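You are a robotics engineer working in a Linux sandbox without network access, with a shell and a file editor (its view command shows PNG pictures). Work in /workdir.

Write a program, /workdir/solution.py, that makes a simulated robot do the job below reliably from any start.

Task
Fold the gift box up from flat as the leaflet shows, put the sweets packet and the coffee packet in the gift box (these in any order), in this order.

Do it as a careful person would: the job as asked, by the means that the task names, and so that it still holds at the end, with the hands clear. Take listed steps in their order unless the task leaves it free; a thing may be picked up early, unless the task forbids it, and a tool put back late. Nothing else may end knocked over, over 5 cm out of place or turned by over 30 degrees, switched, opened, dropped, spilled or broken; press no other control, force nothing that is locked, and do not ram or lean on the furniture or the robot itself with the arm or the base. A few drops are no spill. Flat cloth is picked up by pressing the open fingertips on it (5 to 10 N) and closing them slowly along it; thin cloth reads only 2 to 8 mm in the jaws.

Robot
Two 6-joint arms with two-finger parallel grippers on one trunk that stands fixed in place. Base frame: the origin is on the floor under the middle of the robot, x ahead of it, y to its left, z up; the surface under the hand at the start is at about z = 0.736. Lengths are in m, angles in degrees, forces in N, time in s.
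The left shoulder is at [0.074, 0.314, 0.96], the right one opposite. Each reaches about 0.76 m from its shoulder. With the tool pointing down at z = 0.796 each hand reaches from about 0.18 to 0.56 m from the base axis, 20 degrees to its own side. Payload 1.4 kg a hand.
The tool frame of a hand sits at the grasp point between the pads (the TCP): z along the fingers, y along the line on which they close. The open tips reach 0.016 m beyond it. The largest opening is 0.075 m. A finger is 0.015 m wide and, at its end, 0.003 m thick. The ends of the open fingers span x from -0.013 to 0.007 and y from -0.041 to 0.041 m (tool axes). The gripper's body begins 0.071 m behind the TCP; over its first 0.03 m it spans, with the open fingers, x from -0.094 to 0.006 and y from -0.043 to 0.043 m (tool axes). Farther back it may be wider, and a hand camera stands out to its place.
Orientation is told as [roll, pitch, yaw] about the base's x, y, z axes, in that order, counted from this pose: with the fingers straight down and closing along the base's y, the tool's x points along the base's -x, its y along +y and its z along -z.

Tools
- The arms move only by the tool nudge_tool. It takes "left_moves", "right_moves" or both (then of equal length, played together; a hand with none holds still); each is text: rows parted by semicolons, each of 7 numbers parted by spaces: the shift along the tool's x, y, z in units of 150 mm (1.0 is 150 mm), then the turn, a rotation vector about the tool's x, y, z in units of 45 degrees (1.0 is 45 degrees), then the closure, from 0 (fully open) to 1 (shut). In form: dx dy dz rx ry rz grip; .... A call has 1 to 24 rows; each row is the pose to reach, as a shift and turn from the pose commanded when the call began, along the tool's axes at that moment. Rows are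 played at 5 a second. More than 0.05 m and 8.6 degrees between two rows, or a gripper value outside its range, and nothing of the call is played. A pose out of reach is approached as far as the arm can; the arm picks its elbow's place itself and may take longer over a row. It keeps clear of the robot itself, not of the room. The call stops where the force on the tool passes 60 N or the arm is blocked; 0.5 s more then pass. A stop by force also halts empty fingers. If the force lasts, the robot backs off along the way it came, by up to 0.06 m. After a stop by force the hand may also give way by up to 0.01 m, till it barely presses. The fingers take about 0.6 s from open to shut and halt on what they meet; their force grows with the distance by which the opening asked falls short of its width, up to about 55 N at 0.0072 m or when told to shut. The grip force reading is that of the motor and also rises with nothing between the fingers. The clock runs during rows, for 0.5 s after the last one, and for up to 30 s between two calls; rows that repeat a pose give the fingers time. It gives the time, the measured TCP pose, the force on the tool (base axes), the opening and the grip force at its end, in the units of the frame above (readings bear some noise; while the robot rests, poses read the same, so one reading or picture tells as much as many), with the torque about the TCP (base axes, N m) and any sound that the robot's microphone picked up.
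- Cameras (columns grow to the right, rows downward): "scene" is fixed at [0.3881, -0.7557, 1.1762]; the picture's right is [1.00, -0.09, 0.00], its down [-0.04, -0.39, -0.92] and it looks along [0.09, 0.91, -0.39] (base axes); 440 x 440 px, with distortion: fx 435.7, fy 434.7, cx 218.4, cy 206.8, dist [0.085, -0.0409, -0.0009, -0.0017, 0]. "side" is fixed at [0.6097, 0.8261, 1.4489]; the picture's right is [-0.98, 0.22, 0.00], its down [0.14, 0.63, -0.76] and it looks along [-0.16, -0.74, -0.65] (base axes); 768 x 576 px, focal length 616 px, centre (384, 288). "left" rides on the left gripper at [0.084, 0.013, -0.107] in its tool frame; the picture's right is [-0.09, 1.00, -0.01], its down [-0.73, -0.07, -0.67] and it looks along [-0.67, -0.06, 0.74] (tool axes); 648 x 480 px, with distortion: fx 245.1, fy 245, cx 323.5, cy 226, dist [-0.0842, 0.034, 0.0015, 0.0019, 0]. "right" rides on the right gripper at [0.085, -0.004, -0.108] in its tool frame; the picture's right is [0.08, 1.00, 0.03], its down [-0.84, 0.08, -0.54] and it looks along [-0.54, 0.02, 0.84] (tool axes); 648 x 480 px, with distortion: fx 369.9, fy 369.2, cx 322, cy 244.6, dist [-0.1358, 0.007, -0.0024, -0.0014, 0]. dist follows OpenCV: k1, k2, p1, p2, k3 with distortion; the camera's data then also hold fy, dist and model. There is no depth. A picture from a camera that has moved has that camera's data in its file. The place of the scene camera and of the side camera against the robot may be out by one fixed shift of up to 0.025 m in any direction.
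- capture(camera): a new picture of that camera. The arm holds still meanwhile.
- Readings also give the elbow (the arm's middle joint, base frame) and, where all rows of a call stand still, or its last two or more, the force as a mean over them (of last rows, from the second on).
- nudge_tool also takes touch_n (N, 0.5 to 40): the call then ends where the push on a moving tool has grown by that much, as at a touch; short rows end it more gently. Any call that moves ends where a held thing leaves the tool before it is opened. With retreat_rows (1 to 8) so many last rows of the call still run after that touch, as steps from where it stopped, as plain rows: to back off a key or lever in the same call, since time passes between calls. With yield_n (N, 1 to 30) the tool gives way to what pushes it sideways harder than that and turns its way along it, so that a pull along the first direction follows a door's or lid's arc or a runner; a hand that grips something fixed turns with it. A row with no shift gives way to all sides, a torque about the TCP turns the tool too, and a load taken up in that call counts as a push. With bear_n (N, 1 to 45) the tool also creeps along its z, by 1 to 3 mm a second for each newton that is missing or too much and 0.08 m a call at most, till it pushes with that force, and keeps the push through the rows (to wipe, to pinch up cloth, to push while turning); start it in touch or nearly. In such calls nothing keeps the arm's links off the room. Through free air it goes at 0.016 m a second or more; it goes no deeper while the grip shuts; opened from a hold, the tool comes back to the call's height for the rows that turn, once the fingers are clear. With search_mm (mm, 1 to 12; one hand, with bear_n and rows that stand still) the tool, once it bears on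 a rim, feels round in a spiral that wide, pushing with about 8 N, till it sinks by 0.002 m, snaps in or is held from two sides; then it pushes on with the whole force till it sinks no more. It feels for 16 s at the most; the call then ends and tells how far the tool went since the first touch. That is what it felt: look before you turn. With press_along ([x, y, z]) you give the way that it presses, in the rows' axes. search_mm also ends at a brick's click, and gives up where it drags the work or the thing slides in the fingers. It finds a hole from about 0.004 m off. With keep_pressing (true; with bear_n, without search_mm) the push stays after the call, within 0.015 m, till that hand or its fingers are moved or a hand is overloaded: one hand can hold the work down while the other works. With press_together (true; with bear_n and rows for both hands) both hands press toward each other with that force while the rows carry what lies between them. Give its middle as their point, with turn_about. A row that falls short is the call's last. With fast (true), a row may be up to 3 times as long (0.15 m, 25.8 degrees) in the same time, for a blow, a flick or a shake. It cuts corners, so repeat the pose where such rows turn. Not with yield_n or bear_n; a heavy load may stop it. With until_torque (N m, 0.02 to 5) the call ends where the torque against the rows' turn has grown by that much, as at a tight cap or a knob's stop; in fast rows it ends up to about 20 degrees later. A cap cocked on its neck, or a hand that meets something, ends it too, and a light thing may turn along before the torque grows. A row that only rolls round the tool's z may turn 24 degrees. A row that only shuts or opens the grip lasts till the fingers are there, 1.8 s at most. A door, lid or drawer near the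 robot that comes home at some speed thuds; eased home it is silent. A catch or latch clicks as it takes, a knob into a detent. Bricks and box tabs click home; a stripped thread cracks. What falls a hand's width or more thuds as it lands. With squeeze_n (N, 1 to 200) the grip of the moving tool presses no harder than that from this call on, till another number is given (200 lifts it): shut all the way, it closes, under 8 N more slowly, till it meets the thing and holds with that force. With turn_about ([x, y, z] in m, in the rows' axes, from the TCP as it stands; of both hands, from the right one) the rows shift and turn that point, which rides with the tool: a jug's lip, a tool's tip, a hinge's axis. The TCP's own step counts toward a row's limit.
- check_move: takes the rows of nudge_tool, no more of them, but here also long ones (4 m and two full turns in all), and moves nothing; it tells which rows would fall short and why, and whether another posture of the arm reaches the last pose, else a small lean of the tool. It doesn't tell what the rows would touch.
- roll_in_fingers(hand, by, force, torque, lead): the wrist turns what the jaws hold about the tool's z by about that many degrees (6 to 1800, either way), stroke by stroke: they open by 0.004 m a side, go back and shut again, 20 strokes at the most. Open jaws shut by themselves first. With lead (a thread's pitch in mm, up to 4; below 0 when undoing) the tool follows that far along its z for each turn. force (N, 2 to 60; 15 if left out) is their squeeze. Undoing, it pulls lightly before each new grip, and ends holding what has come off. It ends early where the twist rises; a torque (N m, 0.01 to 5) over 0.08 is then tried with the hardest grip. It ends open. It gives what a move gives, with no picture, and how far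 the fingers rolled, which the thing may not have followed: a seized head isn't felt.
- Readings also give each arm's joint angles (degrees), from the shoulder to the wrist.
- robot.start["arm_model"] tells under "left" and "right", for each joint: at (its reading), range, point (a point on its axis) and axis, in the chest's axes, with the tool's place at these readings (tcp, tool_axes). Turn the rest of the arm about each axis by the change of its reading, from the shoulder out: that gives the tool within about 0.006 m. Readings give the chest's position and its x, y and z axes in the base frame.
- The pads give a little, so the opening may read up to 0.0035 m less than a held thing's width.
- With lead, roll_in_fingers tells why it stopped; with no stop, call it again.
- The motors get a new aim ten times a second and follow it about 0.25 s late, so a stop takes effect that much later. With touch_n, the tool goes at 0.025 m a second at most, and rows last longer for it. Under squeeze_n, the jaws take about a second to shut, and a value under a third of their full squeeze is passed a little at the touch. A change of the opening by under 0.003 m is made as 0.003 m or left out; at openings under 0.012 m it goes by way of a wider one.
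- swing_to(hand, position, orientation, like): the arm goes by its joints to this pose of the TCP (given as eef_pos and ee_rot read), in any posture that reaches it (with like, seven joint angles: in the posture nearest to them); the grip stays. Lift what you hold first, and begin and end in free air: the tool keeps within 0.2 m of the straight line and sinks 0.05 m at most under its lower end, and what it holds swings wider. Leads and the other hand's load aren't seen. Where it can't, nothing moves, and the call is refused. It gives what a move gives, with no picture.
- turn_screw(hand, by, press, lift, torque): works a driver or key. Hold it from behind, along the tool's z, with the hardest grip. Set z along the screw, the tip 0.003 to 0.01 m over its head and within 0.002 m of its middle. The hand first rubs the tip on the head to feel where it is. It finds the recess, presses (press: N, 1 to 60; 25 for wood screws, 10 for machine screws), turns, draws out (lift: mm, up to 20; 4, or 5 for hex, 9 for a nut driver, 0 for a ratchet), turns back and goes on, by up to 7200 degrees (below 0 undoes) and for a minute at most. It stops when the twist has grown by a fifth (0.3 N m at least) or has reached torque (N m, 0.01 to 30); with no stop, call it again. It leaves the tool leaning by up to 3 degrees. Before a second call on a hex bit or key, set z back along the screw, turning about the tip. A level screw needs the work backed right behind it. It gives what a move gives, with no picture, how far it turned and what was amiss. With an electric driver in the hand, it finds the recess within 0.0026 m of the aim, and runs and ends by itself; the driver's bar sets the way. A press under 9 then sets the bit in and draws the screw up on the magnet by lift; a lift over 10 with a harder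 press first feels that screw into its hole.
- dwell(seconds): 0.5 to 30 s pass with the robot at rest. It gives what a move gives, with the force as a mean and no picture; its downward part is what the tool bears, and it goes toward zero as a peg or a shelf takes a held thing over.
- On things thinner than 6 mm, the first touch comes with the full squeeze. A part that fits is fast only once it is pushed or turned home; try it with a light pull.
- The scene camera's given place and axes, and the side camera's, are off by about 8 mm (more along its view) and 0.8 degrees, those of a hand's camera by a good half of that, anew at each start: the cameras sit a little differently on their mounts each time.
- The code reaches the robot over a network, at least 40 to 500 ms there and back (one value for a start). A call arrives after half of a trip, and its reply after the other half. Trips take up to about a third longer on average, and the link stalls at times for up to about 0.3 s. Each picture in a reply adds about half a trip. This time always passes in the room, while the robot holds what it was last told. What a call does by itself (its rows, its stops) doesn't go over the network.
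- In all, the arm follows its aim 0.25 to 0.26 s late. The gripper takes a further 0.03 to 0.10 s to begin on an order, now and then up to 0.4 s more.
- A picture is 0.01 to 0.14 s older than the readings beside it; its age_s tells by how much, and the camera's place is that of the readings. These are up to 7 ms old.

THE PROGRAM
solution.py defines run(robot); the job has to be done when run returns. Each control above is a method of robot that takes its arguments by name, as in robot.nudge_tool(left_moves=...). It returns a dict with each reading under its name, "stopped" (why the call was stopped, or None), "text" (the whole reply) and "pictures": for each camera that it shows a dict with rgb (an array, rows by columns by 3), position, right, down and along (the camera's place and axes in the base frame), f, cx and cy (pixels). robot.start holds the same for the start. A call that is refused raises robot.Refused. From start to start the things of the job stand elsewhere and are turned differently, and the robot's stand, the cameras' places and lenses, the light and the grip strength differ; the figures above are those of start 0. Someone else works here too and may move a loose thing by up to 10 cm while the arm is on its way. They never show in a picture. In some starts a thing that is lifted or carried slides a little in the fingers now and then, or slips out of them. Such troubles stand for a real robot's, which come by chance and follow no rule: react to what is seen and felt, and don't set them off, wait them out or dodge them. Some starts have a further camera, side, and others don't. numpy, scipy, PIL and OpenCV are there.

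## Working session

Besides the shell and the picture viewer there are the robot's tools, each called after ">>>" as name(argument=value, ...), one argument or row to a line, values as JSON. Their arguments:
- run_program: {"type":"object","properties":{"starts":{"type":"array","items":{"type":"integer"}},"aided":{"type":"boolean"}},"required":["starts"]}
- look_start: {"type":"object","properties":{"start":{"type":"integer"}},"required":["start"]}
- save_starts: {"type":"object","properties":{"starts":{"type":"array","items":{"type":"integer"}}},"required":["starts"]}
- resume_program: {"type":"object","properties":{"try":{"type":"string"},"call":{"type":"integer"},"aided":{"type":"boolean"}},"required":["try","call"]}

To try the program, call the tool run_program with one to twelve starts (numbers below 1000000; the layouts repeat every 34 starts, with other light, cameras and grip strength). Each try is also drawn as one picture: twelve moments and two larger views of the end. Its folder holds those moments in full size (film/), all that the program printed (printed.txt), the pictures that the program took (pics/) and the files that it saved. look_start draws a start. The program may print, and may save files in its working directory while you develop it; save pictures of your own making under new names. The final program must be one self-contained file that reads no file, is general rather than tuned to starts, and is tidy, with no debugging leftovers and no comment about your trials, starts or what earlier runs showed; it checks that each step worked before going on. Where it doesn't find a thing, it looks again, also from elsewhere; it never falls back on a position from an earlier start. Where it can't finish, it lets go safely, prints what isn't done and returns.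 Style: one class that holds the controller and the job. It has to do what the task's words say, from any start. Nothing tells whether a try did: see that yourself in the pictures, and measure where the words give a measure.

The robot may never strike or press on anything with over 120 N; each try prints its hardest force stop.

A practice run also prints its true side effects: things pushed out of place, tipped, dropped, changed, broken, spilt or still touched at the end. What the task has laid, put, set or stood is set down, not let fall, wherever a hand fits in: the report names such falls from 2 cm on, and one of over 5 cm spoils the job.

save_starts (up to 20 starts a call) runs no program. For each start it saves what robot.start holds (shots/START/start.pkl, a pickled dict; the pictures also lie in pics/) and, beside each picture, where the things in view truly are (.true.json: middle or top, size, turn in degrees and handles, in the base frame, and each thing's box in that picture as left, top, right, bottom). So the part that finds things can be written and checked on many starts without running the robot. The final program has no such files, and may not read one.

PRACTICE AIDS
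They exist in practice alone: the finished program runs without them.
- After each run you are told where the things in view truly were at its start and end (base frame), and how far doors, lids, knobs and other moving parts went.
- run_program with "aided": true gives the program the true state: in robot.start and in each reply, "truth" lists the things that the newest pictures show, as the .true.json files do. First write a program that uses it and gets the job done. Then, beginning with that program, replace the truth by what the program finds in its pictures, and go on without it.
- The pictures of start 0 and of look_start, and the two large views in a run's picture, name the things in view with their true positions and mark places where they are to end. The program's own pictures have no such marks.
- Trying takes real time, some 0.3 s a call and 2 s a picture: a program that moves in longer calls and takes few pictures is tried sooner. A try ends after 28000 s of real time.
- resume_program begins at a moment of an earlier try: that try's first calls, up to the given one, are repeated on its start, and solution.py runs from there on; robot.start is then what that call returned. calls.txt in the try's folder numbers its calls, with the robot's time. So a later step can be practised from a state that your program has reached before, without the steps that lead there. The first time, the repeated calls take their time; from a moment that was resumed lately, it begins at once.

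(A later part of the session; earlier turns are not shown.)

```bash
cd /workdir && cat src/c_sight.py
```

```text
    # ---------------------------------------------------------------- the estimate

    def table(self):
        return self.state[SLOT["table"]][0]

    def angle(self, *crease):
        return self.state[SLOT[crease]][0]

    def place(self):
        """The x, y and yaw of the box."""
        return self.state[SLOT["box"]]

    def on_table(self, place):
        return pose((place[0], place[1], self.table()), rot(place[2] * Z))

    def assume(self, name, value, spread):
        """Replaces what is known of a quantity."""
        slot = SLOT[name]
        self.state[slot] = value
        self.covariance[slot] = self.covariance[:, slot] = 0
        self.covariance[slot, slot] = np.square(spread)

    def doubt(self, creases, likely, possible):
        """Notes that some creases have been worked on: the next look tries all their possible angles."""
        if not self.is_locked(creases[0]):
            self.doubts[tuple(creases)] = possible
            for crease, angle in zip(creases, likely):
                self.assume(crease, angle, 30)

    def is_locked(self, crease):
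        """The tabs of an end hold its own creases, and those of the long walls."""
        return bool(self.locked) if crease[0] == "wall" else crease[-1] in self.locked

    def note_locked(self, side):
        self.locked.add(side)
        self.doubts = {creases: angles for creases, angles in self.doubts.items() if not self.is_locked(creases[0])}
        for crease in filter(self.is_locked, CREASES):
            self.assume(crease, {"top": 83, "inner": 96}.get(crease[0], 89), 1)

    def panel_frames(self):
        """The frame of each panel, and the twists by which the estimated quantities move it."""
        box = self.on_table(self.place())
        twists = np.zeros((len(self.state), 6))
        twists[SLOT["box"]] = slide_twists(X), slide_twists(Y), turn_twists(box[:3, 3], Z)
        twists[SLOT["table"]] = slide_twists(Z)
        found = {"floor": (box, twists)}
        for name, panel in list(PANELS.items())[1:]:
            frame, twists = found[panel.parent][0], found[panel.parent][1].copy()
            twists[SLOT[name]] = turn_twists(carry(frame, panel.point), frame[:3, :3] @ panel.axis)
            found[name] = frame @ hinged(panel.point, panel.axis * self.angle(*name)), twists
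        return [np.array(part) for part in zip(*found.values())]

    def camera(self, view):
        """The true frame of a view's camera, and the twists by which the estimated quantities move it."""
        frame, twists = view.frame, np.zeros((len(self.state), 6))
        if view.name in SIDES:
            joints = view.joints + self.offsets(view.name) + self.state[SLOT["play", view.name]]
            tool, joint_twists = self.forward(view.name, joints)
            frame = tool @ self.arms[view.name].camera
            twists[SLOT["offsets", view.name]] = twists[SLOT["play", view.name]] = joint_twists
        shift, turn = self.state[SLOT["mount", view.name]].reshape(2, 3)
        frame = frame @ pose(shift, rot(turn))
        axes = frame[:3, :3].T
        twists[SLOT["mount", view.name]] = *slide_twists(axes), *turn_twists(frame[:3, 3], axes)
        return frame, twists

    def update(self, prior, findings, reach):
        """One robust least-squares step from the prior state; gives the covariance that goes with it."""
        slopes, errors, spreads = (np.concatenate([getattr(finding, name) for finding in findings])
                                   for name in ("slopes", "errors", "spreads"))
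        weighted = slopes.T / (spreads ** 2 * (1 + (errors / (reach / 4 + spreads / 4)) ** 2))
        known = np.linalg.inv(self.covariance)
        covariance = np.linalg.inv(known + weighted @ slopes)
        self.state += covariance @ (weighted @ errors - known @ (self.state - prior))
        return (covariance + covariance.T) / 2

    # ---------------------------------------------------------------- pictures

    def capture(self, name):
        camera = SIDE_NAME.get(name, name)
        return self.view(name, self.listen(self.robot.capture(camera=camera))["pictures"][camera])

    def view(self, name, picture):
        """The lens and place of a picture, and maps of its colours relative to the grey of the table."""
        view = SimpleNamespace(
            name=name, tips=None, distortion=picture.get("dist", np.zeros(5)),
            focal=np.array([picture["f"], picture.get("fy", picture["f"])]),
            centre=np.array([picture["cx"], picture["cy"]]),
            frame=pose_from_axes(picture["position"], [picture[axis] for axis in ("right", "down", "along")]))
        if name in SIDES:
            tool = view.frame @ inverse(self.arms[name].camera)
            view.joints = self.backward(name, tool, self.read_joints(name), 0)[0]
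        rgb = cv2.GaussianBlur(np.float32(picture["rgb"]), (0, 0), 0.7)
        if name not in SIDES:
            self.black_out_arms(view, rgb)
        grid = np.array([list(product(range(300, 600, 10), range(-450, 450, 10), [self.table()]))])
        greys = sample(rgb, project(view, self.camera(view)[0], grid))[0]
        greys = greys[(greys[:, 0] < 1.35 * greys[:, 1]) & (greys[:, 1] > 45)]
        if len(greys) > 60:
            self.whites[name] = np.median(greys[greys[:, 1] > 0.6 * np.percentile(greys[:, 1], 80)], axis=0)
        red, green, blue = np.moveaxis(rgb / self.whites.get(name, 150), -1, 0)
        view.light = np.maximum(red, green)
        view.chroma = red - green
        view.tones = np.log(green + 0.15), 4.5 * np.log((red + 0.15) / (blue + 0.15))
        redness = view.chroma / (red + green + 0.12)
        blueness = (blue - green) / (blue + green + 0.12)
        lit = view.light > 0.3

        def evidence(mask):
            return np.float32(np.where(mask, 1, -1 * lit))

        def patches(mask):
            return cv2.morphologyEx(np.uint8(mask), cv2.MORPH_CLOSE, disc(2))

        pink = (redness < 0.36) & (blueness > -0.2 * redness) & (blueness < 1.4 * redness) & (red > 0.4)
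        view.colours = {"box": evidence(redness > 0.29),
                        "sweets": sum(evidence(patches(pink & (redness > least))) for least in (0.033, 0.06)) / 2,
                        "coffee": evidence(patches((redness < -0.055) & (blueness < 0.04)))}
        around = disc(4 if name in SIDES else 2)
        closed = cv2.morphologyEx(redness, cv2.MORPH_CLOSE, around)
        brighter = cv2.morphologyEx(green, cv2.MORPH_TOPHAT, around) / (green + 0.05)
        view.cuts = np.minimum((closed - redness) / (np.abs(closed) + 0.05), brighter) * (closed > 0.29)
        if name in SIDES and self.table_edge is None:
            view.tips = self.find_fingertips(view)
        return view

    def black_out_arms(self, view, rgb):
        """Darkens the arms' links in a fixed camera's picture, so that they do not pass for table."""
        camera = self.camera(view)[0]
        for side in SIDES:
            tool, (_, shoulder, elbow, wrist, *_), axes = self.skeleton(side, self.read_joints(side))
            forearm = elbow + FOREARM_OFFSET * np.cross(unit(wrist - elbow), axes[2])
            links = np.linspace((shoulder, forearm, wrist), (elbow, wrist, carry(tool, -80 * Z)), 12)
            for point in np.vstack(links[1:-1]):
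                radius = 42 * view.focal[0] / max(100, carry(inverse(camera), point)[2])
                cv2.circle(rgb, np.int32(project(view, camera, point)).tolist(), int(radius), 0, -1)

    def find_fingertips(self, view):
        """The pixels of the two dark, open fingertips in a hand's picture."""
        mount = self.arms[view.name].camera
        size = int(view.focal[0] * 0.14)
        tips = []
        for left, top in np.int32(project(view, mount, TIP_CORNERS) - size):
            window = view.light[max(top, 0):top + 3 * size, max(left, 0):left + 2 * size]
            if window.shape != (3 * size, 2 * size):
                return None
            dark, bright = np.percentile(window[2 * size:], 15), np.percentile(window[:size // 2], 30)
            mask = cv2.morphologyEx(np.uint8(window < (dark + bright) / 2), cv2.MORPH_OPEN, np.ones((3, 3)))
            count, labels, stats, _ = cv2.connectedComponentsWithStats(mask)
            if count < 2 or bright < dark + 0.25:
                return None
            rows, columns = np.nonzero(labels == 1 + stats[1:, cv2.CC_STAT_AREA].argmax())
            if rows.min() < 3:
                return None
            tips.append((left + columns[rows <= rows.min() + 2].mean(), top + rows.min() - 0.5))
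        return np.array(tips)

    @staticmethod
    def point_finding(view, camera, points, pixels, twists, spread):
        """How far some points lie from the pixels at which they were seen."""
        shown = project(view, camera, points)
        slopes = np.stack([project(view, camera, points + axis) - shown for axis in (X, Y, Z)], -1).reshape(-1, 3)
        good = (length(slopes) > 0) & (length(slopes) < 100) & (pixels.ravel() > -1000)
        return SimpleNamespace(slopes=(wrenches(np.repeat(points, 2, axis=0), unit(slopes)) @ twists.T)[good],
                               errors=(pixels - shown).ravel()[good] / length(slopes[good]),
                               spreads=np.full(good.sum(), spread))

    def fingertip_finding(self, view):
        camera, twists = self.camera(view)
        slot = SLOT["mount", view.name]
        shift, turn = self.state[slot].reshape(2, 3)
        tool = camera @ inverse(self.arms[view.name].camera @ pose(shift, rot(turn)))
        twists[np.setdiff1d(range(len(twists)), slot)] = 0
        return self.point_finding(view, camera, carry(tool, TIP_CORNERS), view.tips, -twists, 1.5)

    def edge_finding(self, view, reach, skipped=()):
        """How far the visible rims of the box lie from the picture's edges.

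        Against the table a rim shows as a step out of the red, against other card as the light line
        of its cut edge.
        """
        frames, twists = self.panel_frames()
        camera, camera_twists = self.camera(view)
        eye = camera[:3, 3]
        turns = frames[RIM.panel, :3, :3]
        points = np.einsum("nij,nj->ni", turns, RIM.place) + frames[RIM.panel, :3, 3]
        along, normal, sight = np.einsum("nij,nj->ni", turns, RIM.along), turns[:, :, 2], unit(eye - points)
        front = np.sign(np.sum(normal * sight, axis=1, keepdims=True))
        outward = unit(np.cross(along, sight)) * front
        distance = length(eye - points)
        beside = points + outward * np.maximum(4.5, 3 * distance / view.focal[0])[:, None]
        backed = np.isfinite(self.first_hit(frames, eye, beside))
        cut_shows = RIM.cut & (np.sum(np.cross(along, normal) * sight, axis=1) > 0.3)
        trusted = np.array([not set(panel.creases) & set(skipped) for panel in PANELS.values()])
        used = (self.first_hit(frames, eye, points) > distance - 2.5) & (cut_shows | ~backed) & trusted[RIM.panel]
        points = points + CARD / 2 * normal * front * ~backed[:, None]

        pixels = project(view, camera, points)
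        direction = project(view, camera, points + outward) - pixels
        scale = np.clip(length(direction), 0.1, 5)
        span = int(min(2 * reach * scale.max(), 90)) + 3
        steps = np.arange(-span, span + 1) / 2

        def profile(image, shift=0):
            return sample(image, pixels[:, None] + unit(direction)[:, None] * (steps + shift)[:, None])

        colour = view.colours["box"]
        fall = (profile(view.chroma, -1) - profile(view.chroma, 1)) / (np.abs(profile(view.chroma, -3)) + 0.05)
        fall *= (profile(colour, -3) > 0.5) & (profile(colour, 3) < -0.5)
        share = np.abs(steps) / np.maximum(reach * scale, 1.5)[:, None]
        response = np.where(backed[:, None], profile(view.cuts), fall / 2) * (share <= 1) * (1 - 0.3 * share)
        found = used & (response.max(axis=1) > 0.1)
        in_sight = (np.abs(profile(colour, -3) * profile(colour, 3)) > 0.2)[:, span]
        missed = used & ~found & in_sight
        slopes = np.einsum("nk,nsk->ns", wrenches(points, outward)[found], twists[RIM.panel[found]] - camera_twists)
        return SimpleNamespace(slopes=slopes, errors=(steps[response.argmax(axis=1)] / scale)[found],
                               spreads=3 * np.hypot(0.6 / scale[found], 0.7),
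                               found=found.sum(), missed=np.where(backed, 0.3, 1)[missed].sum())

    @staticmethod
    def first_hit(frames, eye, points):
        """How far rays from an eye toward some points go until they meet a panel."""
        nearest, rays = np.full(len(points), np.inf), unit(points - eye)
        for frame, panel in zip(frames, PANELS.values()):
            start, ways = carry(inverse(frame), eye), rays @ frame[:3, :3]
            distance = (CARD / 2 - start[2]) / (ways[:, 2] + 1e-12)
            inward = np.cross(Z, np.roll(panel.corners, -1, axis=0) - panel.corners)
            inside = ((start + ways * distance[:, None]) @ inward.T >= np.sum(panel.corners * inward, axis=1)).all(1)
            nearest = np.where(inside & (distance > 0), np.minimum(nearest, distance), nearest)
        return nearest

    def match(self, views, colour, solids, guess, span, turn_span, cell=4):
        """The place near a guess at which a thing best covers its colour, and how well (1 for each view)."""
        extent = length(np.vstack(solids)).max()
        size, shifts = int((extent + 120) / cell), int(span / cell)
        steps = np.arange(-size - shifts, size + shifts + 1) * cell
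        grid = np.concatenate(np.meshgrid(guess[0] + steps, guess[1] + steps, self.table()), axis=-1)
        cameras = [self.camera(view)[0] for view in views]
        maps = [sample(view.colours[colour], project(view, camera, grid)) for view, camera in zip(views, cameras)]
        best, best_score = guess, -np.inf
        for yaw in guess[2] + np.linspace(-turn_span, turn_span, 2 * int(turn_span * RAD * extent / cell / 3.5) + 3):
            scores = 0
            for camera, evidence in zip(cameras, maps):
                eye, stencil = camera[:3, 3], np.zeros((2 * size + 1,) * 2, np.float32)
                for solid in solids:
                    rays = carry(self.on_table((*guess[:2], yaw)), solid) - eye
                    shadow = eye + rays * (self.table() - eye[2]) / np.minimum(rays[:, 2:], -20)
                    corners = np.int32(((shadow[:, :2] - guess[:2]) / cell + size) * 16)
                    cv2.fillConvexPoly(stencil, cv2.convexHull(corners), 1, shift=4)
                stencil = 2 * stencil - cv2.dilate(stencil, disc(extent / 7 / cell))
                scores = scores + cv2.matchTemplate(evidence, stencil / np.abs(stencil).sum(), cv2.TM_CCORR)
            _, score, _, cells = cv2.minMaxLoc(scores)
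            if score > best_score:
                best, best_score = np.r_[guess[:2] + (np.array(cells) - shifts) * cell, yaw], score
        return best, best_score

    def match_box(self, views, span, turn_span):
        frames = self.panel_frames()[0]
        solids = [carry(inverse(frames[0]) @ frame, panel.corners) for frame, panel in zip(frames, PANELS.values())]
        return self.match(views, "box", solids, self.place(), span, turn_span)

    def locate_box(self, span=120, turn_span=24, aligning=False):
        """Fits the estimate to the newest views, and tells what share of the box's rims they show.

        While the cameras are still being aligned, each view is first searched by itself.
        """
        for side in SIDES:
            self.assume(("play", side), 0, FIRST_SPREAD[SLOT["play", side]])
        for crease in CREASES:
            self.covariance[SLOT[crease], SLOT[crease]] += 9 * (self.angle(*crease) > 3 and not self.is_locked(crease))
        self.assume("box", self.match_box(self.views, span, turn_span)[0], (50, 50, 20))
        prior = self.state.copy()

        def refine(reach, skipped=()):
            edges = [self.edge_finding(view, reach, skipped) for view in self.views]
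            tips = [self.fingertip_finding(view) for view in self.views if view.tips is not None]
            return self.update(prior, edges + tips, reach)

        def tally(slot=None, angles=None):
            if slot is not None:
                self.state[slot] = angles
            edges = [self.edge_finding(view, 3) for view in self.views]
            return np.sum([(finding.found, finding.missed) for finding in edges], axis=0)

        if aligning:
            self.update(prior, [self.outline_finding(view) for view in self.views], 200)
            for reach in (24, 18, 14):
                refine(reach)
        for reach in (10, 7):
            refine(reach, sum(self.doubts, ()))
        for creases, possible in self.doubts.items():
            slot = np.concatenate([SLOT[crease] for crease in creases])
            self.state[slot] = prior[slot] = max(possible, key=lambda angles: tally(slot, angles) @ (1, -1))
        self.doubts = {}
        self.covariance = [refine(reach) for reach in (6, 4, 3)][-1]
        found, missed = tally()
        return found / (found + missed + 10)

    def outline_finding(self, view):
        """How far the blank lies from where one view alone shows it."""
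        seen, score = self.match_box([view], 100, 10)
        camera, camera_twists = self.camera(view)
        frames, twists = self.panel_frames()
        corners = PANELS["floor"].corners
        return self.point_finding(view, camera, carry(frames[0], corners),
                                  project(view, camera, carry(self.on_table(seen), corners)),
                                  twists[0] - camera_twists, 4 if score > 0.3 else 100)

    def locate_table_edge(self, nearest, farthest):
        """Finds the line along the table across which its colour changes most: how clearly, its x, its slope."""
        xs, ys = np.meshgrid(np.arange(nearest - 4, farthest + 4, 2), np.arange(-500, 500, 8))
        lines = []
        for slope in np.arange(-0.22, 0.22, 0.01):
            grid, scores = np.dstack([xs + slope * ys, ys, np.full(xs.shape, self.table())]), 0
            for view in self.views:
                pixels = project(view, self.camera(view)[0], grid)
                tones = np.dstack([cv2.medianBlur(sample(tone, pixels), 5) for tone in view.tones])
                table, no_card = sample(view.colours["box"] < 0, pixels), sample(view.colours["box"] < 1, pixels)
                step = np.clip(length(tones[:, 4:] - tones[:, :-4]) - 0.1, 0, 0.3)
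                scores = scores + np.mean(step * table[:, 4:] * no_card[:, :-4], axis=0)
            scores = np.convolve(scores, np.ones(3) / 3, "same")
            lines.append((scores.max(), xs[0, 2 + scores.argmax()], slope))
        return max(lines)

    def locate_packet(self, name, views, guess, span):
        """Where the views show a packet best, and how well."""
        solid = np.array(list(product((-0.5, 0.5), (-0.5, 0.5), (0, 1)))) * PACKETS[name]
        rough = self.match(views, name, [solid], np.array(guess, float), span, 90)[0]
        closer = self.match(views, name, [solid], rough, 24, 90, cell=2)[0]
        return self.match(views, name, [solid], closer, 6, 9, cell=1)
```

```bash
cd /workdir && cat src/d_setup.py src/f_job.py; cat dev/devrun.py; cat dev/res.py dev/ed.py
```

```text
    # ---------------------------------------------------------------- looking

    def free_sides(self):
        return [side for side in SIDES if not self.holder or self.holder[0] != side]

    def lookout(self, side, x, y, turn, distance=200):
        """The way point from which a hand's camera sees a spot of the table beside the fingers."""
        spot, in_view = np.array([x, y, self.table()]), np.array([47 - 0.36 * distance, 0, distance])
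        return key(spot, self.leaning(side, turn, [spot], in_view), OPEN, point=in_view)

    def withdraw(self, goals):
        """Takes the hands up and to places in free air, and mends aims that have gone astray."""
        for side in goals:
            if carry(self.aim(side).pose, TIP)[2] < self.table() + 70:
                self.rise(side, 90)
        self.travel(goals)
        for side, goal in goals.items():
            if length(self.lag(side)) > 13:
                self.synchronise(side)
                self.move(side, goal, hold=1)

    def stand_aside(self, side):
        self.withdraw({side: self.lookout(side, 390, side * 260, across(side))})

    def take_views(self, turn=across, ahead=0, apart=110, distance=200):
        """Brings the free hands' cameras to bear on the box and takes pictures with all cameras."""
        x, y = np.clip(self.place()[:2], (340, -120), (470, 120))
        self.withdraw({side: self.lookout(side, x + ahead, y + side * apart, turn(side), distance)
                       for side in self.free_sides()})
        self.views = [self.capture(name) for name in self.fixed_cameras + self.free_sides()]

    def look(self, **viewpoint):
        """Brings the estimate of the box up to date; failing that, searches more widely from elsewhere."""
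        self.take_views(**viewpoint)
        if self.fit_box(0.68):
            return
        for ahead, enough in ((-40, 0.62), (40, 0.5)):
            self.take_views(lambda side: across(side, 10) if self.holder else facing(0, 10), ahead, 150)
            if self.fit_box(enough) if self.holder else self.fit_box(enough, 240, 88):
                return
            for crease in set(CREASES) - set(sum(self.doubts, ())):
                if self.angle(*crease) > 3:
                    self.doubt([crease], [self.angle(*crease)], range(0, 120, 4))
        raise RuntimeError("the box is not to be seen")

    def glance(self):
        """Checks, with the hands where they are, that the box still stands in its place."""
        self.views = [self.capture(name) for name in (*self.fixed_cameras, *SIDES)]
        self.fit_box(0.55)

    def fit_box(self, enough, *search, **options):
        """Fits the estimate to the newest views, and takes that back if too few rims bear it out."""
        before = self.state.copy(), self.covariance.copy(), self.doubts
        if self.locate_box(*search, **options) > enough:
            if self.holder:
                self.anchor = (self.place() - carry(self.tool(self.holder[0]), TIP))[:2]
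            return True
        self.state, self.covariance, self.doubts = before
        return False

    def calibrate(self):
        """Finds the blank, and learns from it how the cameras and the joint readings are off."""
        for side in SIDES:
            self.synchronise(side)
        self.assume("box", (420, 0, 0), (100, 100, 30))
        self.views = [self.view(name, self.robot.start["pictures"][name]) for name in self.fixed_cameras]
        for ahead, apart in ((0, 130), (-60, 200), (60, 200)):
            self.state[SLOT["box"]] = self.match_box(self.views, 260, 90)[0]
            self.take_views(lambda side: facing(0, 10), ahead, apart)
            if self.fit_box(0.55, aligning=True):
                break
        else:
            raise RuntimeError("the flat box is not to be seen")
        self.look(turn=lambda side: facing(-side * 45, 28), ahead=50, apart=70, distance=130)
        self.look(turn=lambda side: rot(-side * 30 * X) @ facing(0), ahead=-40, apart=110, distance=140)
        self.look(turn=lambda side: facing(-side * 60), apart=130, distance=110)

    def find_packet(self, name):
        """Finds a packet in the newest views, or else by looking over the table."""
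        for x, y in [(None, None)] * bool(self.views) + [(430, 290), (300, 250), (520, 200)]:
            if x:
                self.withdraw({side: self.lookout(side, x, side * y, facing(0, 10)) for side in SIDES})
                self.views = [self.capture(camera) for camera in (*self.fixed_cameras, *SIDES)]
            places = [self.locate_packet(name, self.views, (440, side * 290, 0), 310) for side in SIDES]
            place, score = max(places, key=lambda found: found[1])
            if score > 0.28 * len(self.views):
                self.packets[name] = place
                return
        raise RuntimeError(f"the {name} packet is not to be seen")

    def seen_in_box(self, name):
        """Tells whether the hands' newest views show the top of a packet inside the folded box."""
        if len(self.locked) < 2:
            return False
        top = np.array(list(product((-0.5, 0.5), (-0.5, 0.5), [1]))) * PACKETS[name] + CARD * Z
        place, score = self.match([view for view in self.views if view.name in SIDES], name, [top],
                                  self.place(), 90, 90, cell=2)
        x, y, _ = carry(inverse(self.on_table(self.place())), place)
        self.note(f"inbox {name} {score:.2f} {x:.0f} {y:.0f}", LEFT)
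        if score < 0.5 or abs(x) > WALL_CREASE - 15 or abs(y) > END_CREASE - 20:
            return False
        self.packets[name] = place
        return True

    def look_round(self):
        """Brings the box and both packets up to date."""
        self.look()
        self.packed = set(filter(self.seen_in_box, PACKETS))
        for name in PACKETS:
            if name not in self.packed:
                self.find_packet(name)

    def note_table_edge(self):
        """Where no edge shows, the table reaches almost as near to the robot as the things that lie on it."""
        corners = carry(self.on_table(self.place()), np.vstack([panel.corners for panel in PANELS.values()]))
        resting = np.vstack([corners, *self.packets.values()])
        nearest = np.min(resting[:, 0] + 0.18 * np.abs(resting[:, 1]))
        clearness, x, slope = self.locate_table_edge(230, max(250, nearest + 80))
        self.table_edge = x + 60 * abs(slope) + 3 if clearness > 0.27 else nearest + 30

    # ---------------------------------------------------------------- making room

    def drag(self, side, start, end, press=0):
        """Brings the shut fingertips down at one place and draws them to another."""
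        turn = self.leaning(side, facing(-side * 60, 15), [start, start + 55 * Z, end])
        self.withdraw({side: key(end + 80 * Z, turn, 0)})
        self.move(side, key(start + 55 * Z, turn), free=True)
        self.move(side, key(start, turn), key(start, turn, force=-press * Z), key(end, turn, force=-press * Z),
                  step=10, hold=1)
        self.note("dragged", side)
        self.move(side, key(end - self.lag(side), turn), key(end + 10 * unit(start - end) + 20 * Z, turn))

    def pull_blank_nearer(self):
        """Slides the blank by a press on its middle or, if the fingers slip, by the edge of its end."""
        before = self.place()
        side = LEFT if before[1] > 0 else RIGHT
        self.stand_aside(-side)
        goal = self.station(side * max(60, self.sideways()))
        start, end = (carry(self.on_table(place), CARD * Z) for place in (before, goal))
        self.drag(side, start, end + 30 * unit(end - start), press=10)
        self.state[SLOT["box"][:2]] = (before + goal)[:2] / 2
        self.look()
        if length(self.place() - before) < 15:
            self.stand_aside(-side)
            self.drag(side, *carry(self.on_table(self.place()), [(85, side * 195, 0), (-15, side * 185, 0)]), press=6)
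            self.look()

    def station(self, y=0, reserve=70):
        """The place at which the box is worked on: within easy reach, its floor on the table."""
        return np.array([np.clip(self.table_edge + reserve, 390, 380 + reserve), y, 0])

    def sideways(self):
        """The farther out the box has to stay, the nearer it is drawn to the hand that raises a wall."""
        return 50 + 1.7 * (self.station()[0] - 390)

    def clear_of_work(self):
        """How far to the side a packet must keep from the middle to be out of the hands' way."""
        return max(315, 255 + self.sideways())

    def in_the_way(self, name):
        corners = np.array(list(product((-0.5, 0.5), repeat=3))) * PACKETS[name]
        return np.abs(carry(self.on_table(self.packets[name]), corners)[:, 1]).min() < self.clear_of_work()

    def put_aside(self, name):
        side = self.pick_up(name)
        start = self.packets[name]
        spot = np.array([max(390, self.table_edge + 130), side * (self.clear_of_work() + 53), 0])
        corner = np.array([spot[0], *start[1:]] if start[0] > spot[0] else [start[0], spot[1], start[2]])
        self.bring(name, side, [(start, 10), (corner, 10), (spot, 10)])
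        self.set_down(name, side, spot, 0)
        self.look_under_hand(name, side)

    # ---------------------------------------------------------------- the packets

    def grasp(self, side, place):
        """A way point with the jaws astride a packet, if the hand reaches one; turns the place to match."""
        bearing = np.arctan2(*(place - self.arms[side].points[0])[1::-1]) / RAD
        place[2] = (place[2] - bearing + 90) % 180 - 90 + bearing
        for pitch in (20, 10, 0, 30):
            way_point = key(np.r_[place[:2], self.table() + 9], facing(place[2], pitch), OPEN)
            if self.reaches(side, way_point, raised(way_point, 80)):
                return way_point
        return None

    def pull_nearer(self, name, side):
        """Hooks the shut fingers behind a packet and draws it toward the shoulder."""
        place = self.packets[name]
        way = (self.arms[side].points[0] - place) * (1, 1, 0)
        depth = np.abs(rot(-place[2] * Z) @ unit(way)) @ PACKETS[name] / 2
        behind = np.r_[place[:2], self.table() + 14] - unit(way) * (depth + 18)
        self.drag(side, behind, behind + unit(way) * (length(way) - 420))
        self.views = []
        self.find_packet(name)

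    def look_under_hand(self, name, side):
        """Finds a packet anew with the camera of the hand over it; tells how far it was from its place."""
        self.state[SLOT["play", side]] = 0
        before = self.packets[name]
        self.packets[name], score = self.locate_packet(name, [self.capture(side)], before, 40)
        if score < 0.35:
            self.views = []
            self.find_packet(name)
            return np.inf
        return length((self.packets[name] - before)[:2])

    def pick_up(self, name):
        """Takes hold of a packet, and tells with which hand."""
        for _ in range(6):
            side = LEFT if self.packets[name][1] > 0 else RIGHT
            grasp = self.grasp(side, self.packets[name])
            self.stand_aside(-side)
            if not grasp:
                self.pull_nearer(name, side)
                continue
            self.withdraw({side: self.lookout(side, 400, self.packets[name][1], facing(0, 10))})
            self.travel({side: raised(grasp, 65)})
            if self.look_under_hand(name, side) < 15 and self.grasp(side, self.packets[name]):
                break
        else:
            raise RuntimeError(f"the {name} packet cannot be reached")
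        grasp = self.grasp(side, self.packets[name])
        self.travel({side: raised(grasp, 55)})
        self.move(side, raised(grasp, 36), free=True)
        self.move(side, raised(grasp, 10), step=8, hold=1)
        self.note('lowered', side)
        if self.lag(side)[2] < -7:
            raise RuntimeError(f"a finger came down on the {name} packet")
        self.move(side, grasp, step=8)
        self.grip(side, 0, squeeze_n=12)
        self.note("gripped", side)
        if self.width(side) < 20:
            raise RuntimeError(f"the {name} packet is not in the jaws")
        self.carried = inverse(self.on_table(self.packets[name])) @ grasp.pose
        return side

    def bring(self, name, side, stops, **options):
        """Carries the held packet through places, each at its height over the table."""
        self.move(side, *(self.aim(side, pose=pose(height * Z) @ self.on_table(place) @ self.carried)
                          for place, height in stops), **options)
        self.packets[name] = np.array(stops[-1][0], float)
        if self.width(side) < 20:
            raise RuntimeError(f"the {name} packet has slipped out")

    def set_down(self, name, side, place, height):
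        self.bring(name, side, [(place, height - 4)], step=5, hold=1)
        self.note("set down", side)
        self.carried = None
        self.grip(side, min(OPEN, self.width(side) + 16))
        self.rise(side, 75)
        self.grip(side, OPEN)

    def pack(self, name):
        """Lays a packet across the box, in the half that is free."""
        side = half = self.pick_up(name)
        for other in self.packed:
            half = -np.sign(carry(inverse(self.on_table(self.place())), self.packets[other])[1])

        def along_box(y):
            return np.r_[carry(self.on_table(self.place()), y * Y)[:2], self.place()[2]]

        self.glance()
        beside = along_box(side * 190)
        self.bring(name, side, [(np.r_[beside[0], self.packets[name][1:]], 10), (beside, 10), (beside, 78)])
        self.bring(name, side, [(along_box(half * 45), 78)], free=True)
        self.glance()
        self.bring(name, side, [(along_box(half * 45), 78), (along_box(half * 45), 12)], step=12)
        self.set_down(name, side, along_box(half * 45), CARD)
        self.look_round()

    # ---------------------------------------------------------------- the job

    def let_go(self):
        """Opens both hands and takes them up and apart, whatever they were doing; a holding hand goes last."""
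        order = sorted(SIDES, key=lambda side: side not in self.free_sides())
        self.holder = self.carried = None
        for side in order * 2:
            tool = self.tool(side)
            tip, turn = carry(tool, TIP), tool[:3, :3]
            opening, missing = min(OPEN, self.width(side) + 24), self.table() + 95 - tip[2]
            above = tip + missing * Z
            if missing > 15:
                try:
                    self.move(side, key(tip, turn), *[key(tip, turn, opening)] * 4, key(above, turn),
                              key(above + 50 * side * Y * (side * tip[1] < 250), turn), step=15, squeeze_n=200)
                except RuntimeError as trouble:
                    print(f"While letting go: {trouble}")
        for side in SIDES:
            self.synchronise(side)
        for crease in filter(lambda name: name[0] in ("wall", "ear") and self.angle(*name) > 20, PANELS):
            self.doubt([crease], [self.angle(*crease)], range(0, 130, 3))

    def achieve(self, goal, done, action, tries=4):
        """Repeats an action until its goal is seen to be reached."""
        for _ in range(tries):
            if done():
                return
            try:
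                action()
            except RuntimeError as trouble:
                print(f"Setback with {goal}: {trouble}")
                self.let_go()
                self.look_round()
        if not done():
            raise RuntimeError(f"{goal} did not succeed")

    def prepare(self):
        self.calibrate()
        self.look_round()
        self.note_table_edge()

    def make_room(self):
        for name in PACKETS:
            self.achieve(f"putting the {name} aside", lambda: not self.in_the_way(name), lambda: self.put_aside(name))
        self.look()

    def raise_walls(self):
        self.achieve("raising the long walls", lambda: all(map(self.stands, WALLS)), self.raise_wall, 20)
        self.achieve("creasing the near wall", lambda: self.angle("wall", NEAR) > 76, lambda: self.push_wall_over(NEAR))

    def fold_ears(self, *sides):
        for wall, side in ((FAR, LEFT), (NEAR, LEFT), (NEAR, RIGHT), (FAR, RIGHT)):
            if side in (sides or SIDES):
                self.achieve(f"folding the {WALL_NAME[wall]} {SIDE_NAME[side]} ear",
                             lambda: self.angle("ear", wall, side) > 72, lambda: self.fold_ear(wall, side))

    def fold_ends(self):
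        for side in (RIGHT, LEFT):
            self.clicks = 0
            self.achieve(f"locking the {SIDE_NAME[side]} end", lambda: side in self.locked, lambda: self.lock_end(side))
        self.release()

    def pack_packets(self):
        self.achieve("packing the packets", lambda: len(self.packed) == len(PACKETS),
                     lambda: self.pack(next(name for name in PACKETS if name not in self.packed)), 10)

    def work(self):
        steps = [self.prepare, self.make_room, self.raise_walls, self.fold_ears, self.fold_ends, self.pack_packets]
        try:
            while steps:
                steps[0]()
                steps.pop(0)
            print("The box is folded and both packets are in it.")
        except RuntimeError as trouble:
            self.let_go()
            print(f"Stopped: {trouble}. Not done: " + ", ".join(step.__name__.replace("_", " ") for step in steps))


def run(robot):
    GiftBoxPacker(robot).work()
"""logging / resuming subclass"""
import sys,os,pickle,copy,time,glob,importlib,traceback,builtins
sys.path.insert(0,'/workdir/dev')
import prog
from prog import *
import cfg
I=lambda v:str(np.round(v).astype(int).tolist()).replace(' ','')
ORDER=[('wall',-1),('wall',1)]+[c for s in SIDES for c in(('ear',-1,s),('ear',1,s),('outer',s),('top',s),('inner',s))]
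def fmt(a):
    g=lambda i,j:','.join('-' if a.get(c) is None else f'{a[c]:.{cfg.DEC if c[0] in ("outer","top","inner") and a[c]>30 else 0}f}' for c in ORDER[i:j]).replace('-0','0')
    return f"W[{g(0,2)}] L[{g(2,4)}|{g(4,7)}] R[{g(7,9)}|{g(9,12)}]".replace('|0,0,0','').replace(' L[0,0]','').replace(' R[0,0]','')
class Spy:
    def __init__(s,robot,dev): s._r=robot; s._d=dev; s.start=robot.start; s.Refused=robot.Refused
    def __getattr__(s,n):
        def f(**k):
            r=getattr(s._r,n)(**k); s._d.heard(r); return r
        return f
class Dev(GiftBoxPacker):
    def __init__(s,robot):
        s.f=open('log.txt','a'); s.th={}; s.names={}; s.fresh=set(); s.stage=0; s.nlook=0; s.t0=time.time(); s.states=[]
        prog.print=lambda *a:s.log('PRINT',*a)
        if robot.start['time']>0.05:
            S=pickle.load(open('/workdir/tmp/state.pkl','rb')); s.carried=None; s.__dict__.update(S); s.robot=Spy(robot,s); s.views=[]; s.log('resumed',S['reading']['time'],robot.start['time'])
        else:
            super().__init__(Spy(robot,s))
        n=int(os.getcwd().rsplit('start',1)[1]) if 'start' in os.getcwd() else 0
        if cfg.NOSIDE(n): s.fixed_cameras=['scene']
        s.log('cams',s.fixed_cameras); s.heard(robot.start)
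    def log(s,*a): print(*a,file=s.f); s.f.flush()
    def heard(s,r):
        if 'truth' in r:
            s.fresh={t['name'] for t in r['truth']}; s.th.update({t['name']:t for t in r['truth']})
        for l in r['text'].split('\n'):
            if not l.startswith(('left_','right_','chest','time','left joints','right joints','taken','stops so far')): s.log('   !!',l[:200])
    def true_place(s):
        t=s.th['gift box']; y0=s.place()[2]; y=t['yaw']-90; a,c='gift box left outer wall','gift box right outer wall'
        if a in s.fresh and c in s.fresh:
            d=np.array(s.th[a]['pivot'])-s.th[c]['pivot']; y=np.degrees(np.arctan2(d[1],d[0]))-90
        return np.array([t['centre'][0]*1e3,t['centre'][1]*1e3,(y-y0+90)%180-90+y0])
    def true_angles(s):
        B=inverse(s.on_table(s.true_place())); o={}
        for n,t in s.th.items():
            if 'now' not in t: continue
            if n in s.fresh:
                x,y=(int(v) for v in np.sign(carry(B,np.array(t['pivot'])*1e3)[:2]))
                s.names[n]=('ear',x,y) if 'ear' in n else ('outer',y) if 'outer' in n else ('top',y) if 'top' in n else ('inner',y) if 'inner' in n else ('wall',x)
            if n in s.names: o[s.names[n]]=t['now']
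        return o
    def note(s,tag,side):
        s.keep(tag,False); o=f"  {len(s.states)-1}[{tag}] {s.reading['time']:.0f}s "; B=s.on_table(s.place())
        if 'gift box' in s.th: o+=f"m{I(s.true_place()+s.err-s.place())}"+(f" tilt{s.th['gift box']['tilt']}" if s.th['gift box']['tilt'] else '')+' '+fmt(s.true_angles())
        s.log(o+f" |{SIDE_NAME[side][0]} {I(carry(inverse(B)@s.tool(side),s.arms[side].point))} lag{I(s.lag(side))} F{I(s.read(side,'force'))} w{s.width(side):.0f}")
        if tag in cfg.SNAP: s.robot.capture(camera=s.fixed_cameras[-1])
    def view(s,name,picture):
        v=super().view(name,picture); v.pic={**picture,'rgb':cv2.imencode('.png',picture['rgb'])[1]}
        v.arm=copy.deepcopy(s.arms.get(name)); return v
    def snapshot(s):
        d={k:v for k,v in vars(s).items() if k not in('robot','f','views','states','t0')}; d['reading']={k:v for k,v in s.reading.items() if k!='pictures'}; return copy.deepcopy(d)
    def record(s,kind,views,args,snap):
        s.nlook+=1; pickle.dump(dict(kind=kind,snap=snap,args=args,pics=[(v.name,v.pic,v.arm) for v in views]),open(f'look{s.nlook:03d}.pkl','wb'))
    def locate_box(s,*a,**k):
        s.record('box',s.views,(a,k),s.snapshot()); q=super().locate_box(*a,**k); o=f"look{s.nlook} {s.reading['time']:.0f}s q{q:.2f} {I(s.place())} {fmt({c:s.angle(*c) for c in ORDER})}"
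        if 'gift box' in s.th:
            s.err=s.place()-s.true_place(); T=s.true_angles(); o+=f" err{I(s.err)} z{s.table()-s.th['gift box']['foot_top_z'][0]*1e3:.0f}"
            if max([abs(s.angle(*c)-v) for c,v in T.items()]+[0])>4: o+=' TRUE '+fmt(T)
            if cfg.TRUTH:
                for c,v in T.items(): s.state[SLOT[c]]=v
                q=1
        s.log(o); return q
    def perr(s,name):
        t=s.th.get(name+' packet')
        if not t: return ''
        d=s.packets[name]-[t['centre'][0]*1e3,t['centre'][1]*1e3,t['yaw']]; d[2]=(d[2]+90)%180-90; return f'err{I(d)}'+(f" tilt{t['tilt']}" if t['tilt'] else '')
    def locate_packet(s,name,views,*a):
        s.record('packet',views,(name,a),s.snapshot()); o=super().locate_packet(name,views,*a); s.scores=getattr(s,'scores',[])[-1:]+[round(o[1]/len(views),2)]; return o
    def find_packet(s,name): super().find_packet(name); s.log(f'find{s.nlook}',name,I(s.packets[name]),s.scores,s.perr(name))
    def look_under_hand(s,name,side):
        o=super().look_under_hand(name,side); s.log(f'under{s.nlook}',name,I(s.packets[name]),s.scores[-1],s.perr(name)); return o
    def note_table_edge(s): super().note_table_edge(); s.log('edge',round(s.table_edge),'offsets',*[s.offsets(h).round(1) for h in SIDES],*[I(s.state[SLOT['mount',h]][:3]) for h in SIDES])
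    def keep(s,goal,say=True):
        f=open('states.pkl','ab'); pickle.dump(s.snapshot(),f); f.close(); s.states.append(goal)
        if say: s.log(f'== {len(s.states)-1} {goal}')
    def achieve(s,goal,done,action,*a):
        def act():
            s.keep(goal)
            if s.states.count(goal)>(12 if 'rais' in goal else 4): raise KeyError('dev limit')
            action()
        return super().achieve(goal,done,act,*a)
    def work(s):
        names=['prepare','make_room','raise_walls','fold_ears','fold_ends','pack_packets']
        try:
            if cfg.EXP:
                import exp; getattr(exp,cfg.EXP)(s)
                if not cfg.GO_ON: return
            while s.stage<len(names):
                getattr(s,names[s.stage])(); s.stage+=1
                if names[s.stage-1]==cfg.STOP: s.keep('end'); break
            s.log('DONE')
        except RuntimeError as e: s.log('GAVE UP',e); s.let_go()
        except KeyError as e: s.log('GAVE UP',e)
        except Exception: s.log(traceback.format_exc()[-900:])
        s.log(f"time {s.reading['time']:.0f} real {time.time()-s.t0:.0f} cpu {time.process_time():.0f}")
"""res.py RUN K: prepare resuming from snapshot K"""
import sys,pickle; sys.path.insert(0,'/workdir/dev')
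run,k=sys.argv[1],int(sys.argv[2]); f=open(f'/workdir/runs/{run}/states.pkl','rb'); S=pickle.load(f)
if isinstance(S,list): S=S[k][1]
else:
    for _ in range(k): S=pickle.load(f)
pickle.dump(S,open('/workdir/tmp/state.pkl','wb')); t=S['reading']['time']
L=[l.split() for l in open(f'/workdir/runs/{run}/calls.txt') if l[0].isdigit()]
print('time',t,[l for l in L if abs(float(l[1])-t)<0.35 and 'capture' not in l])
import glob
def rep(a,b,n=1):
    hits=[f for f in sorted(glob.glob('/workdir/src/*.py')) if a in open(f).read()]
    c=sum(open(f).read().count(a) for f in hits)
    if c!=n: print('!! MISMATCH',c,repr(a[:70])); return
    for f in hits: s=open(f).read(); open(f,'w').write(s.replace(a,b))
def method(name,text):
    """replace a whole method (or delete it with text='')"""
    import re
    for f in sorted(glob.glob('/workdir/src/*.py')):
        s=open(f).read(); m=re.search(r'(    @staticmethod\n)?    def '+name+r'\(.*?(?=\n    (def |@|# ---)|\n\ndef |\Z)',s,re.S)
        if m: open(f,'w').write(s[:m.start()]+(text.strip('\n')+'\n' if text else '')+(s[m.end()+(not text):] or ('\n' if text else ''))); return
    print('!! NO METHOD',name)
```

```bash
cd /workdir && ls runs | tail -12 && cat runs/061*/log.txt | cut -c1-200 | head -80
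```

```text
057_start60
057_start62
057_start63
058_start37
058_start40
058_start42
058_start51
058_start59
058_start70
059_start59
060_start59
061_start59
resumed 313.7 313.7
cams ['scene', 'side']
== 0 creasing the near wall
  1[pinched] 321s m[3,-1,1] W[63,87] |r [70,-55,38] lag[-2,-4,-4] F[8,3,2] w2
look26 325s q0.89 [393,-8,1] W[62,87] err[3,-6,-1] z-3
  2[at102 f4] 333s m[1,-1,0] W[101,88] |l [-56,50,52] lag[-5,-1,-2] F[-7,2,1] w0
  3[at112 f5] 335s m[2,-1,0] W[111,88] |l [-48,51,48] lag[-2,-1,-1] F[-10,2,2] w0
  4[at124 f7] 336s m[2,-1,0] W[123,88] |l [-38,52,44] lag[-4,-2,-1] F[-10,2,3] w0
  5[at135 f8] 337s m[1,-2,0] W[136,88] L[-1,0] R[-1,0] |l [-32,52,38] lag[-5,-2,0] F[-10,4,5] w0
  6[at139 f9] 338s m[1,-2,0] W[140,88] L[-6,0] R[-6,0] |l [-29,52,35] lag[0,-2,-4] F[-11,3,7] w0
  7[at141 f10] 339s m[0,-2,0] W[142,88] L[-11,0] R[-11,0] |l [-28,52,34] lag[1,-2,-5] F[-4,-1,13] w0
  8[at145 f12] 340s m[1,-2,0] W[145,88] L[-18,0] R[-18,0] |l [-27,53,31] lag[1,-3,-5] F[-6,0,15] w0
  9[at146 f13] 341s m[1,-2,0] W[147,88] L[-24,0] R[-24,0] |l [-26,52,30] lag[1,-2,-5] F[-4,0,16] w0
  10[at149 f14] 341s m[1,-2,0] W[150,88] L[-30,0] R[-30,0] |l [-25,52,28] lag[1,-2,-5] F[-9,1,17] w0
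  11[at152 f15] 342s m[0,-2,0] W[152,88] L[-40,0] R[-40,0] |l [-23,52,26] lag[0,-2,-5] F[-12,4,19] w0
  12[at156 f17] 343s m[0,-2,0] W[158,88] L[-60,0] R[-60,0] |l [-23,52,22] lag[0,-2,-3] F[-3,0,18] w0
  13[over] 347s m[0,-2,0] W[162,88] L[-76,0] R[-76,0] |l [-21,52,19] lag[-1,-2,0] F[-3,0,17] w0
look27 353s q0.79 [393,-8,0] W[94,87] err[3,-6,-1] z-3 TRUE W[95,88] L[-40,0] R[-40,0]
== 14 folding the far left ear
  15[ear] 366s m[0,0,0] W[95,88] L[-40,155] R[-40,0] |l [48,76,42] lag[-4,-4,-1] F[-8,5,1] w0
look28 370s q0.81 [393,-8,0] W[93,87] L[0,88] err[3,-6,-1] z-3 TRUE W[95,88] L[-40,89] R[-40,0]
== 16 folding the near left ear
look29 377s q0.82 [385,-8,-2] W[93,61] L[0,87] err[4,-5,-1] z-3 TRUE W[95,62] L[-40,89] R[-40,0]
  17[pinched] 386s m[4,1,1] W[88,62] L[-40,89] R[-40,0] |r [-67,-58,34] lag[-1,-2,0] F[5,3,0] w2
look30 390s q0.89 [393,0,0] W[88,61] L[0,88] err[4,-5,-1] z-3 TRUE W[88,62] L[-40,89] R[-40,0]
  18[ear] 403s m[0,0,0] W[88,62] L[-41,89] R[-40,0] |l [-38,72,31] lag[-5,0,10] F[5,-2,-2] w0
look31 410s q0.90 [393,0,1] W[87,60] L[14,88] err[4,-5,-1] z-3 TRUE W[88,62] L[-41,89] R[-40,0]
== 19 folding the near left ear
  20[ear] 423s m[0,0,0] W[88,62] L[-41,89] R[-40,0] |l [-40,69,43] lag[-4,3,-2] F[6,-2,-1] w0
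look32 428s q0.90 [393,0,1] W[87,60] L[14,88] err[4,-5,-1] z-3 TRUE W[88,62] L[-41,89] R[-40,0]
== 21 folding the near left ear
  22[ear] 441s m[0,0,0] W[88,62] L[-41,89] R[-40,0] |l [-41,70,41] lag[-3,2,0] F[6,-2,-1] w0
look33 446s q0.90 [393,0,1] W[87,60] L[14,89] err[4,-5,-1] z-3 TRUE W[88,62] L[-41,89] R[-40,0]
== 23 folding the near left ear
  24[ear] 459s m[0,0,0] W[88,62] L[-41,89] R[-40,0] |l [-39,71,43] lag[-5,1,-2] F[7,-3,-2] w0
look34 464s q0.90 [393,0,1] W[87,60] L[14,89] err[4,-5,-1] z-3 TRUE W[88,62] L[-41,89] R[-40,0]
GAVE UP folding the near left ear did not succeed
time 471 real 301 cpu 10
```

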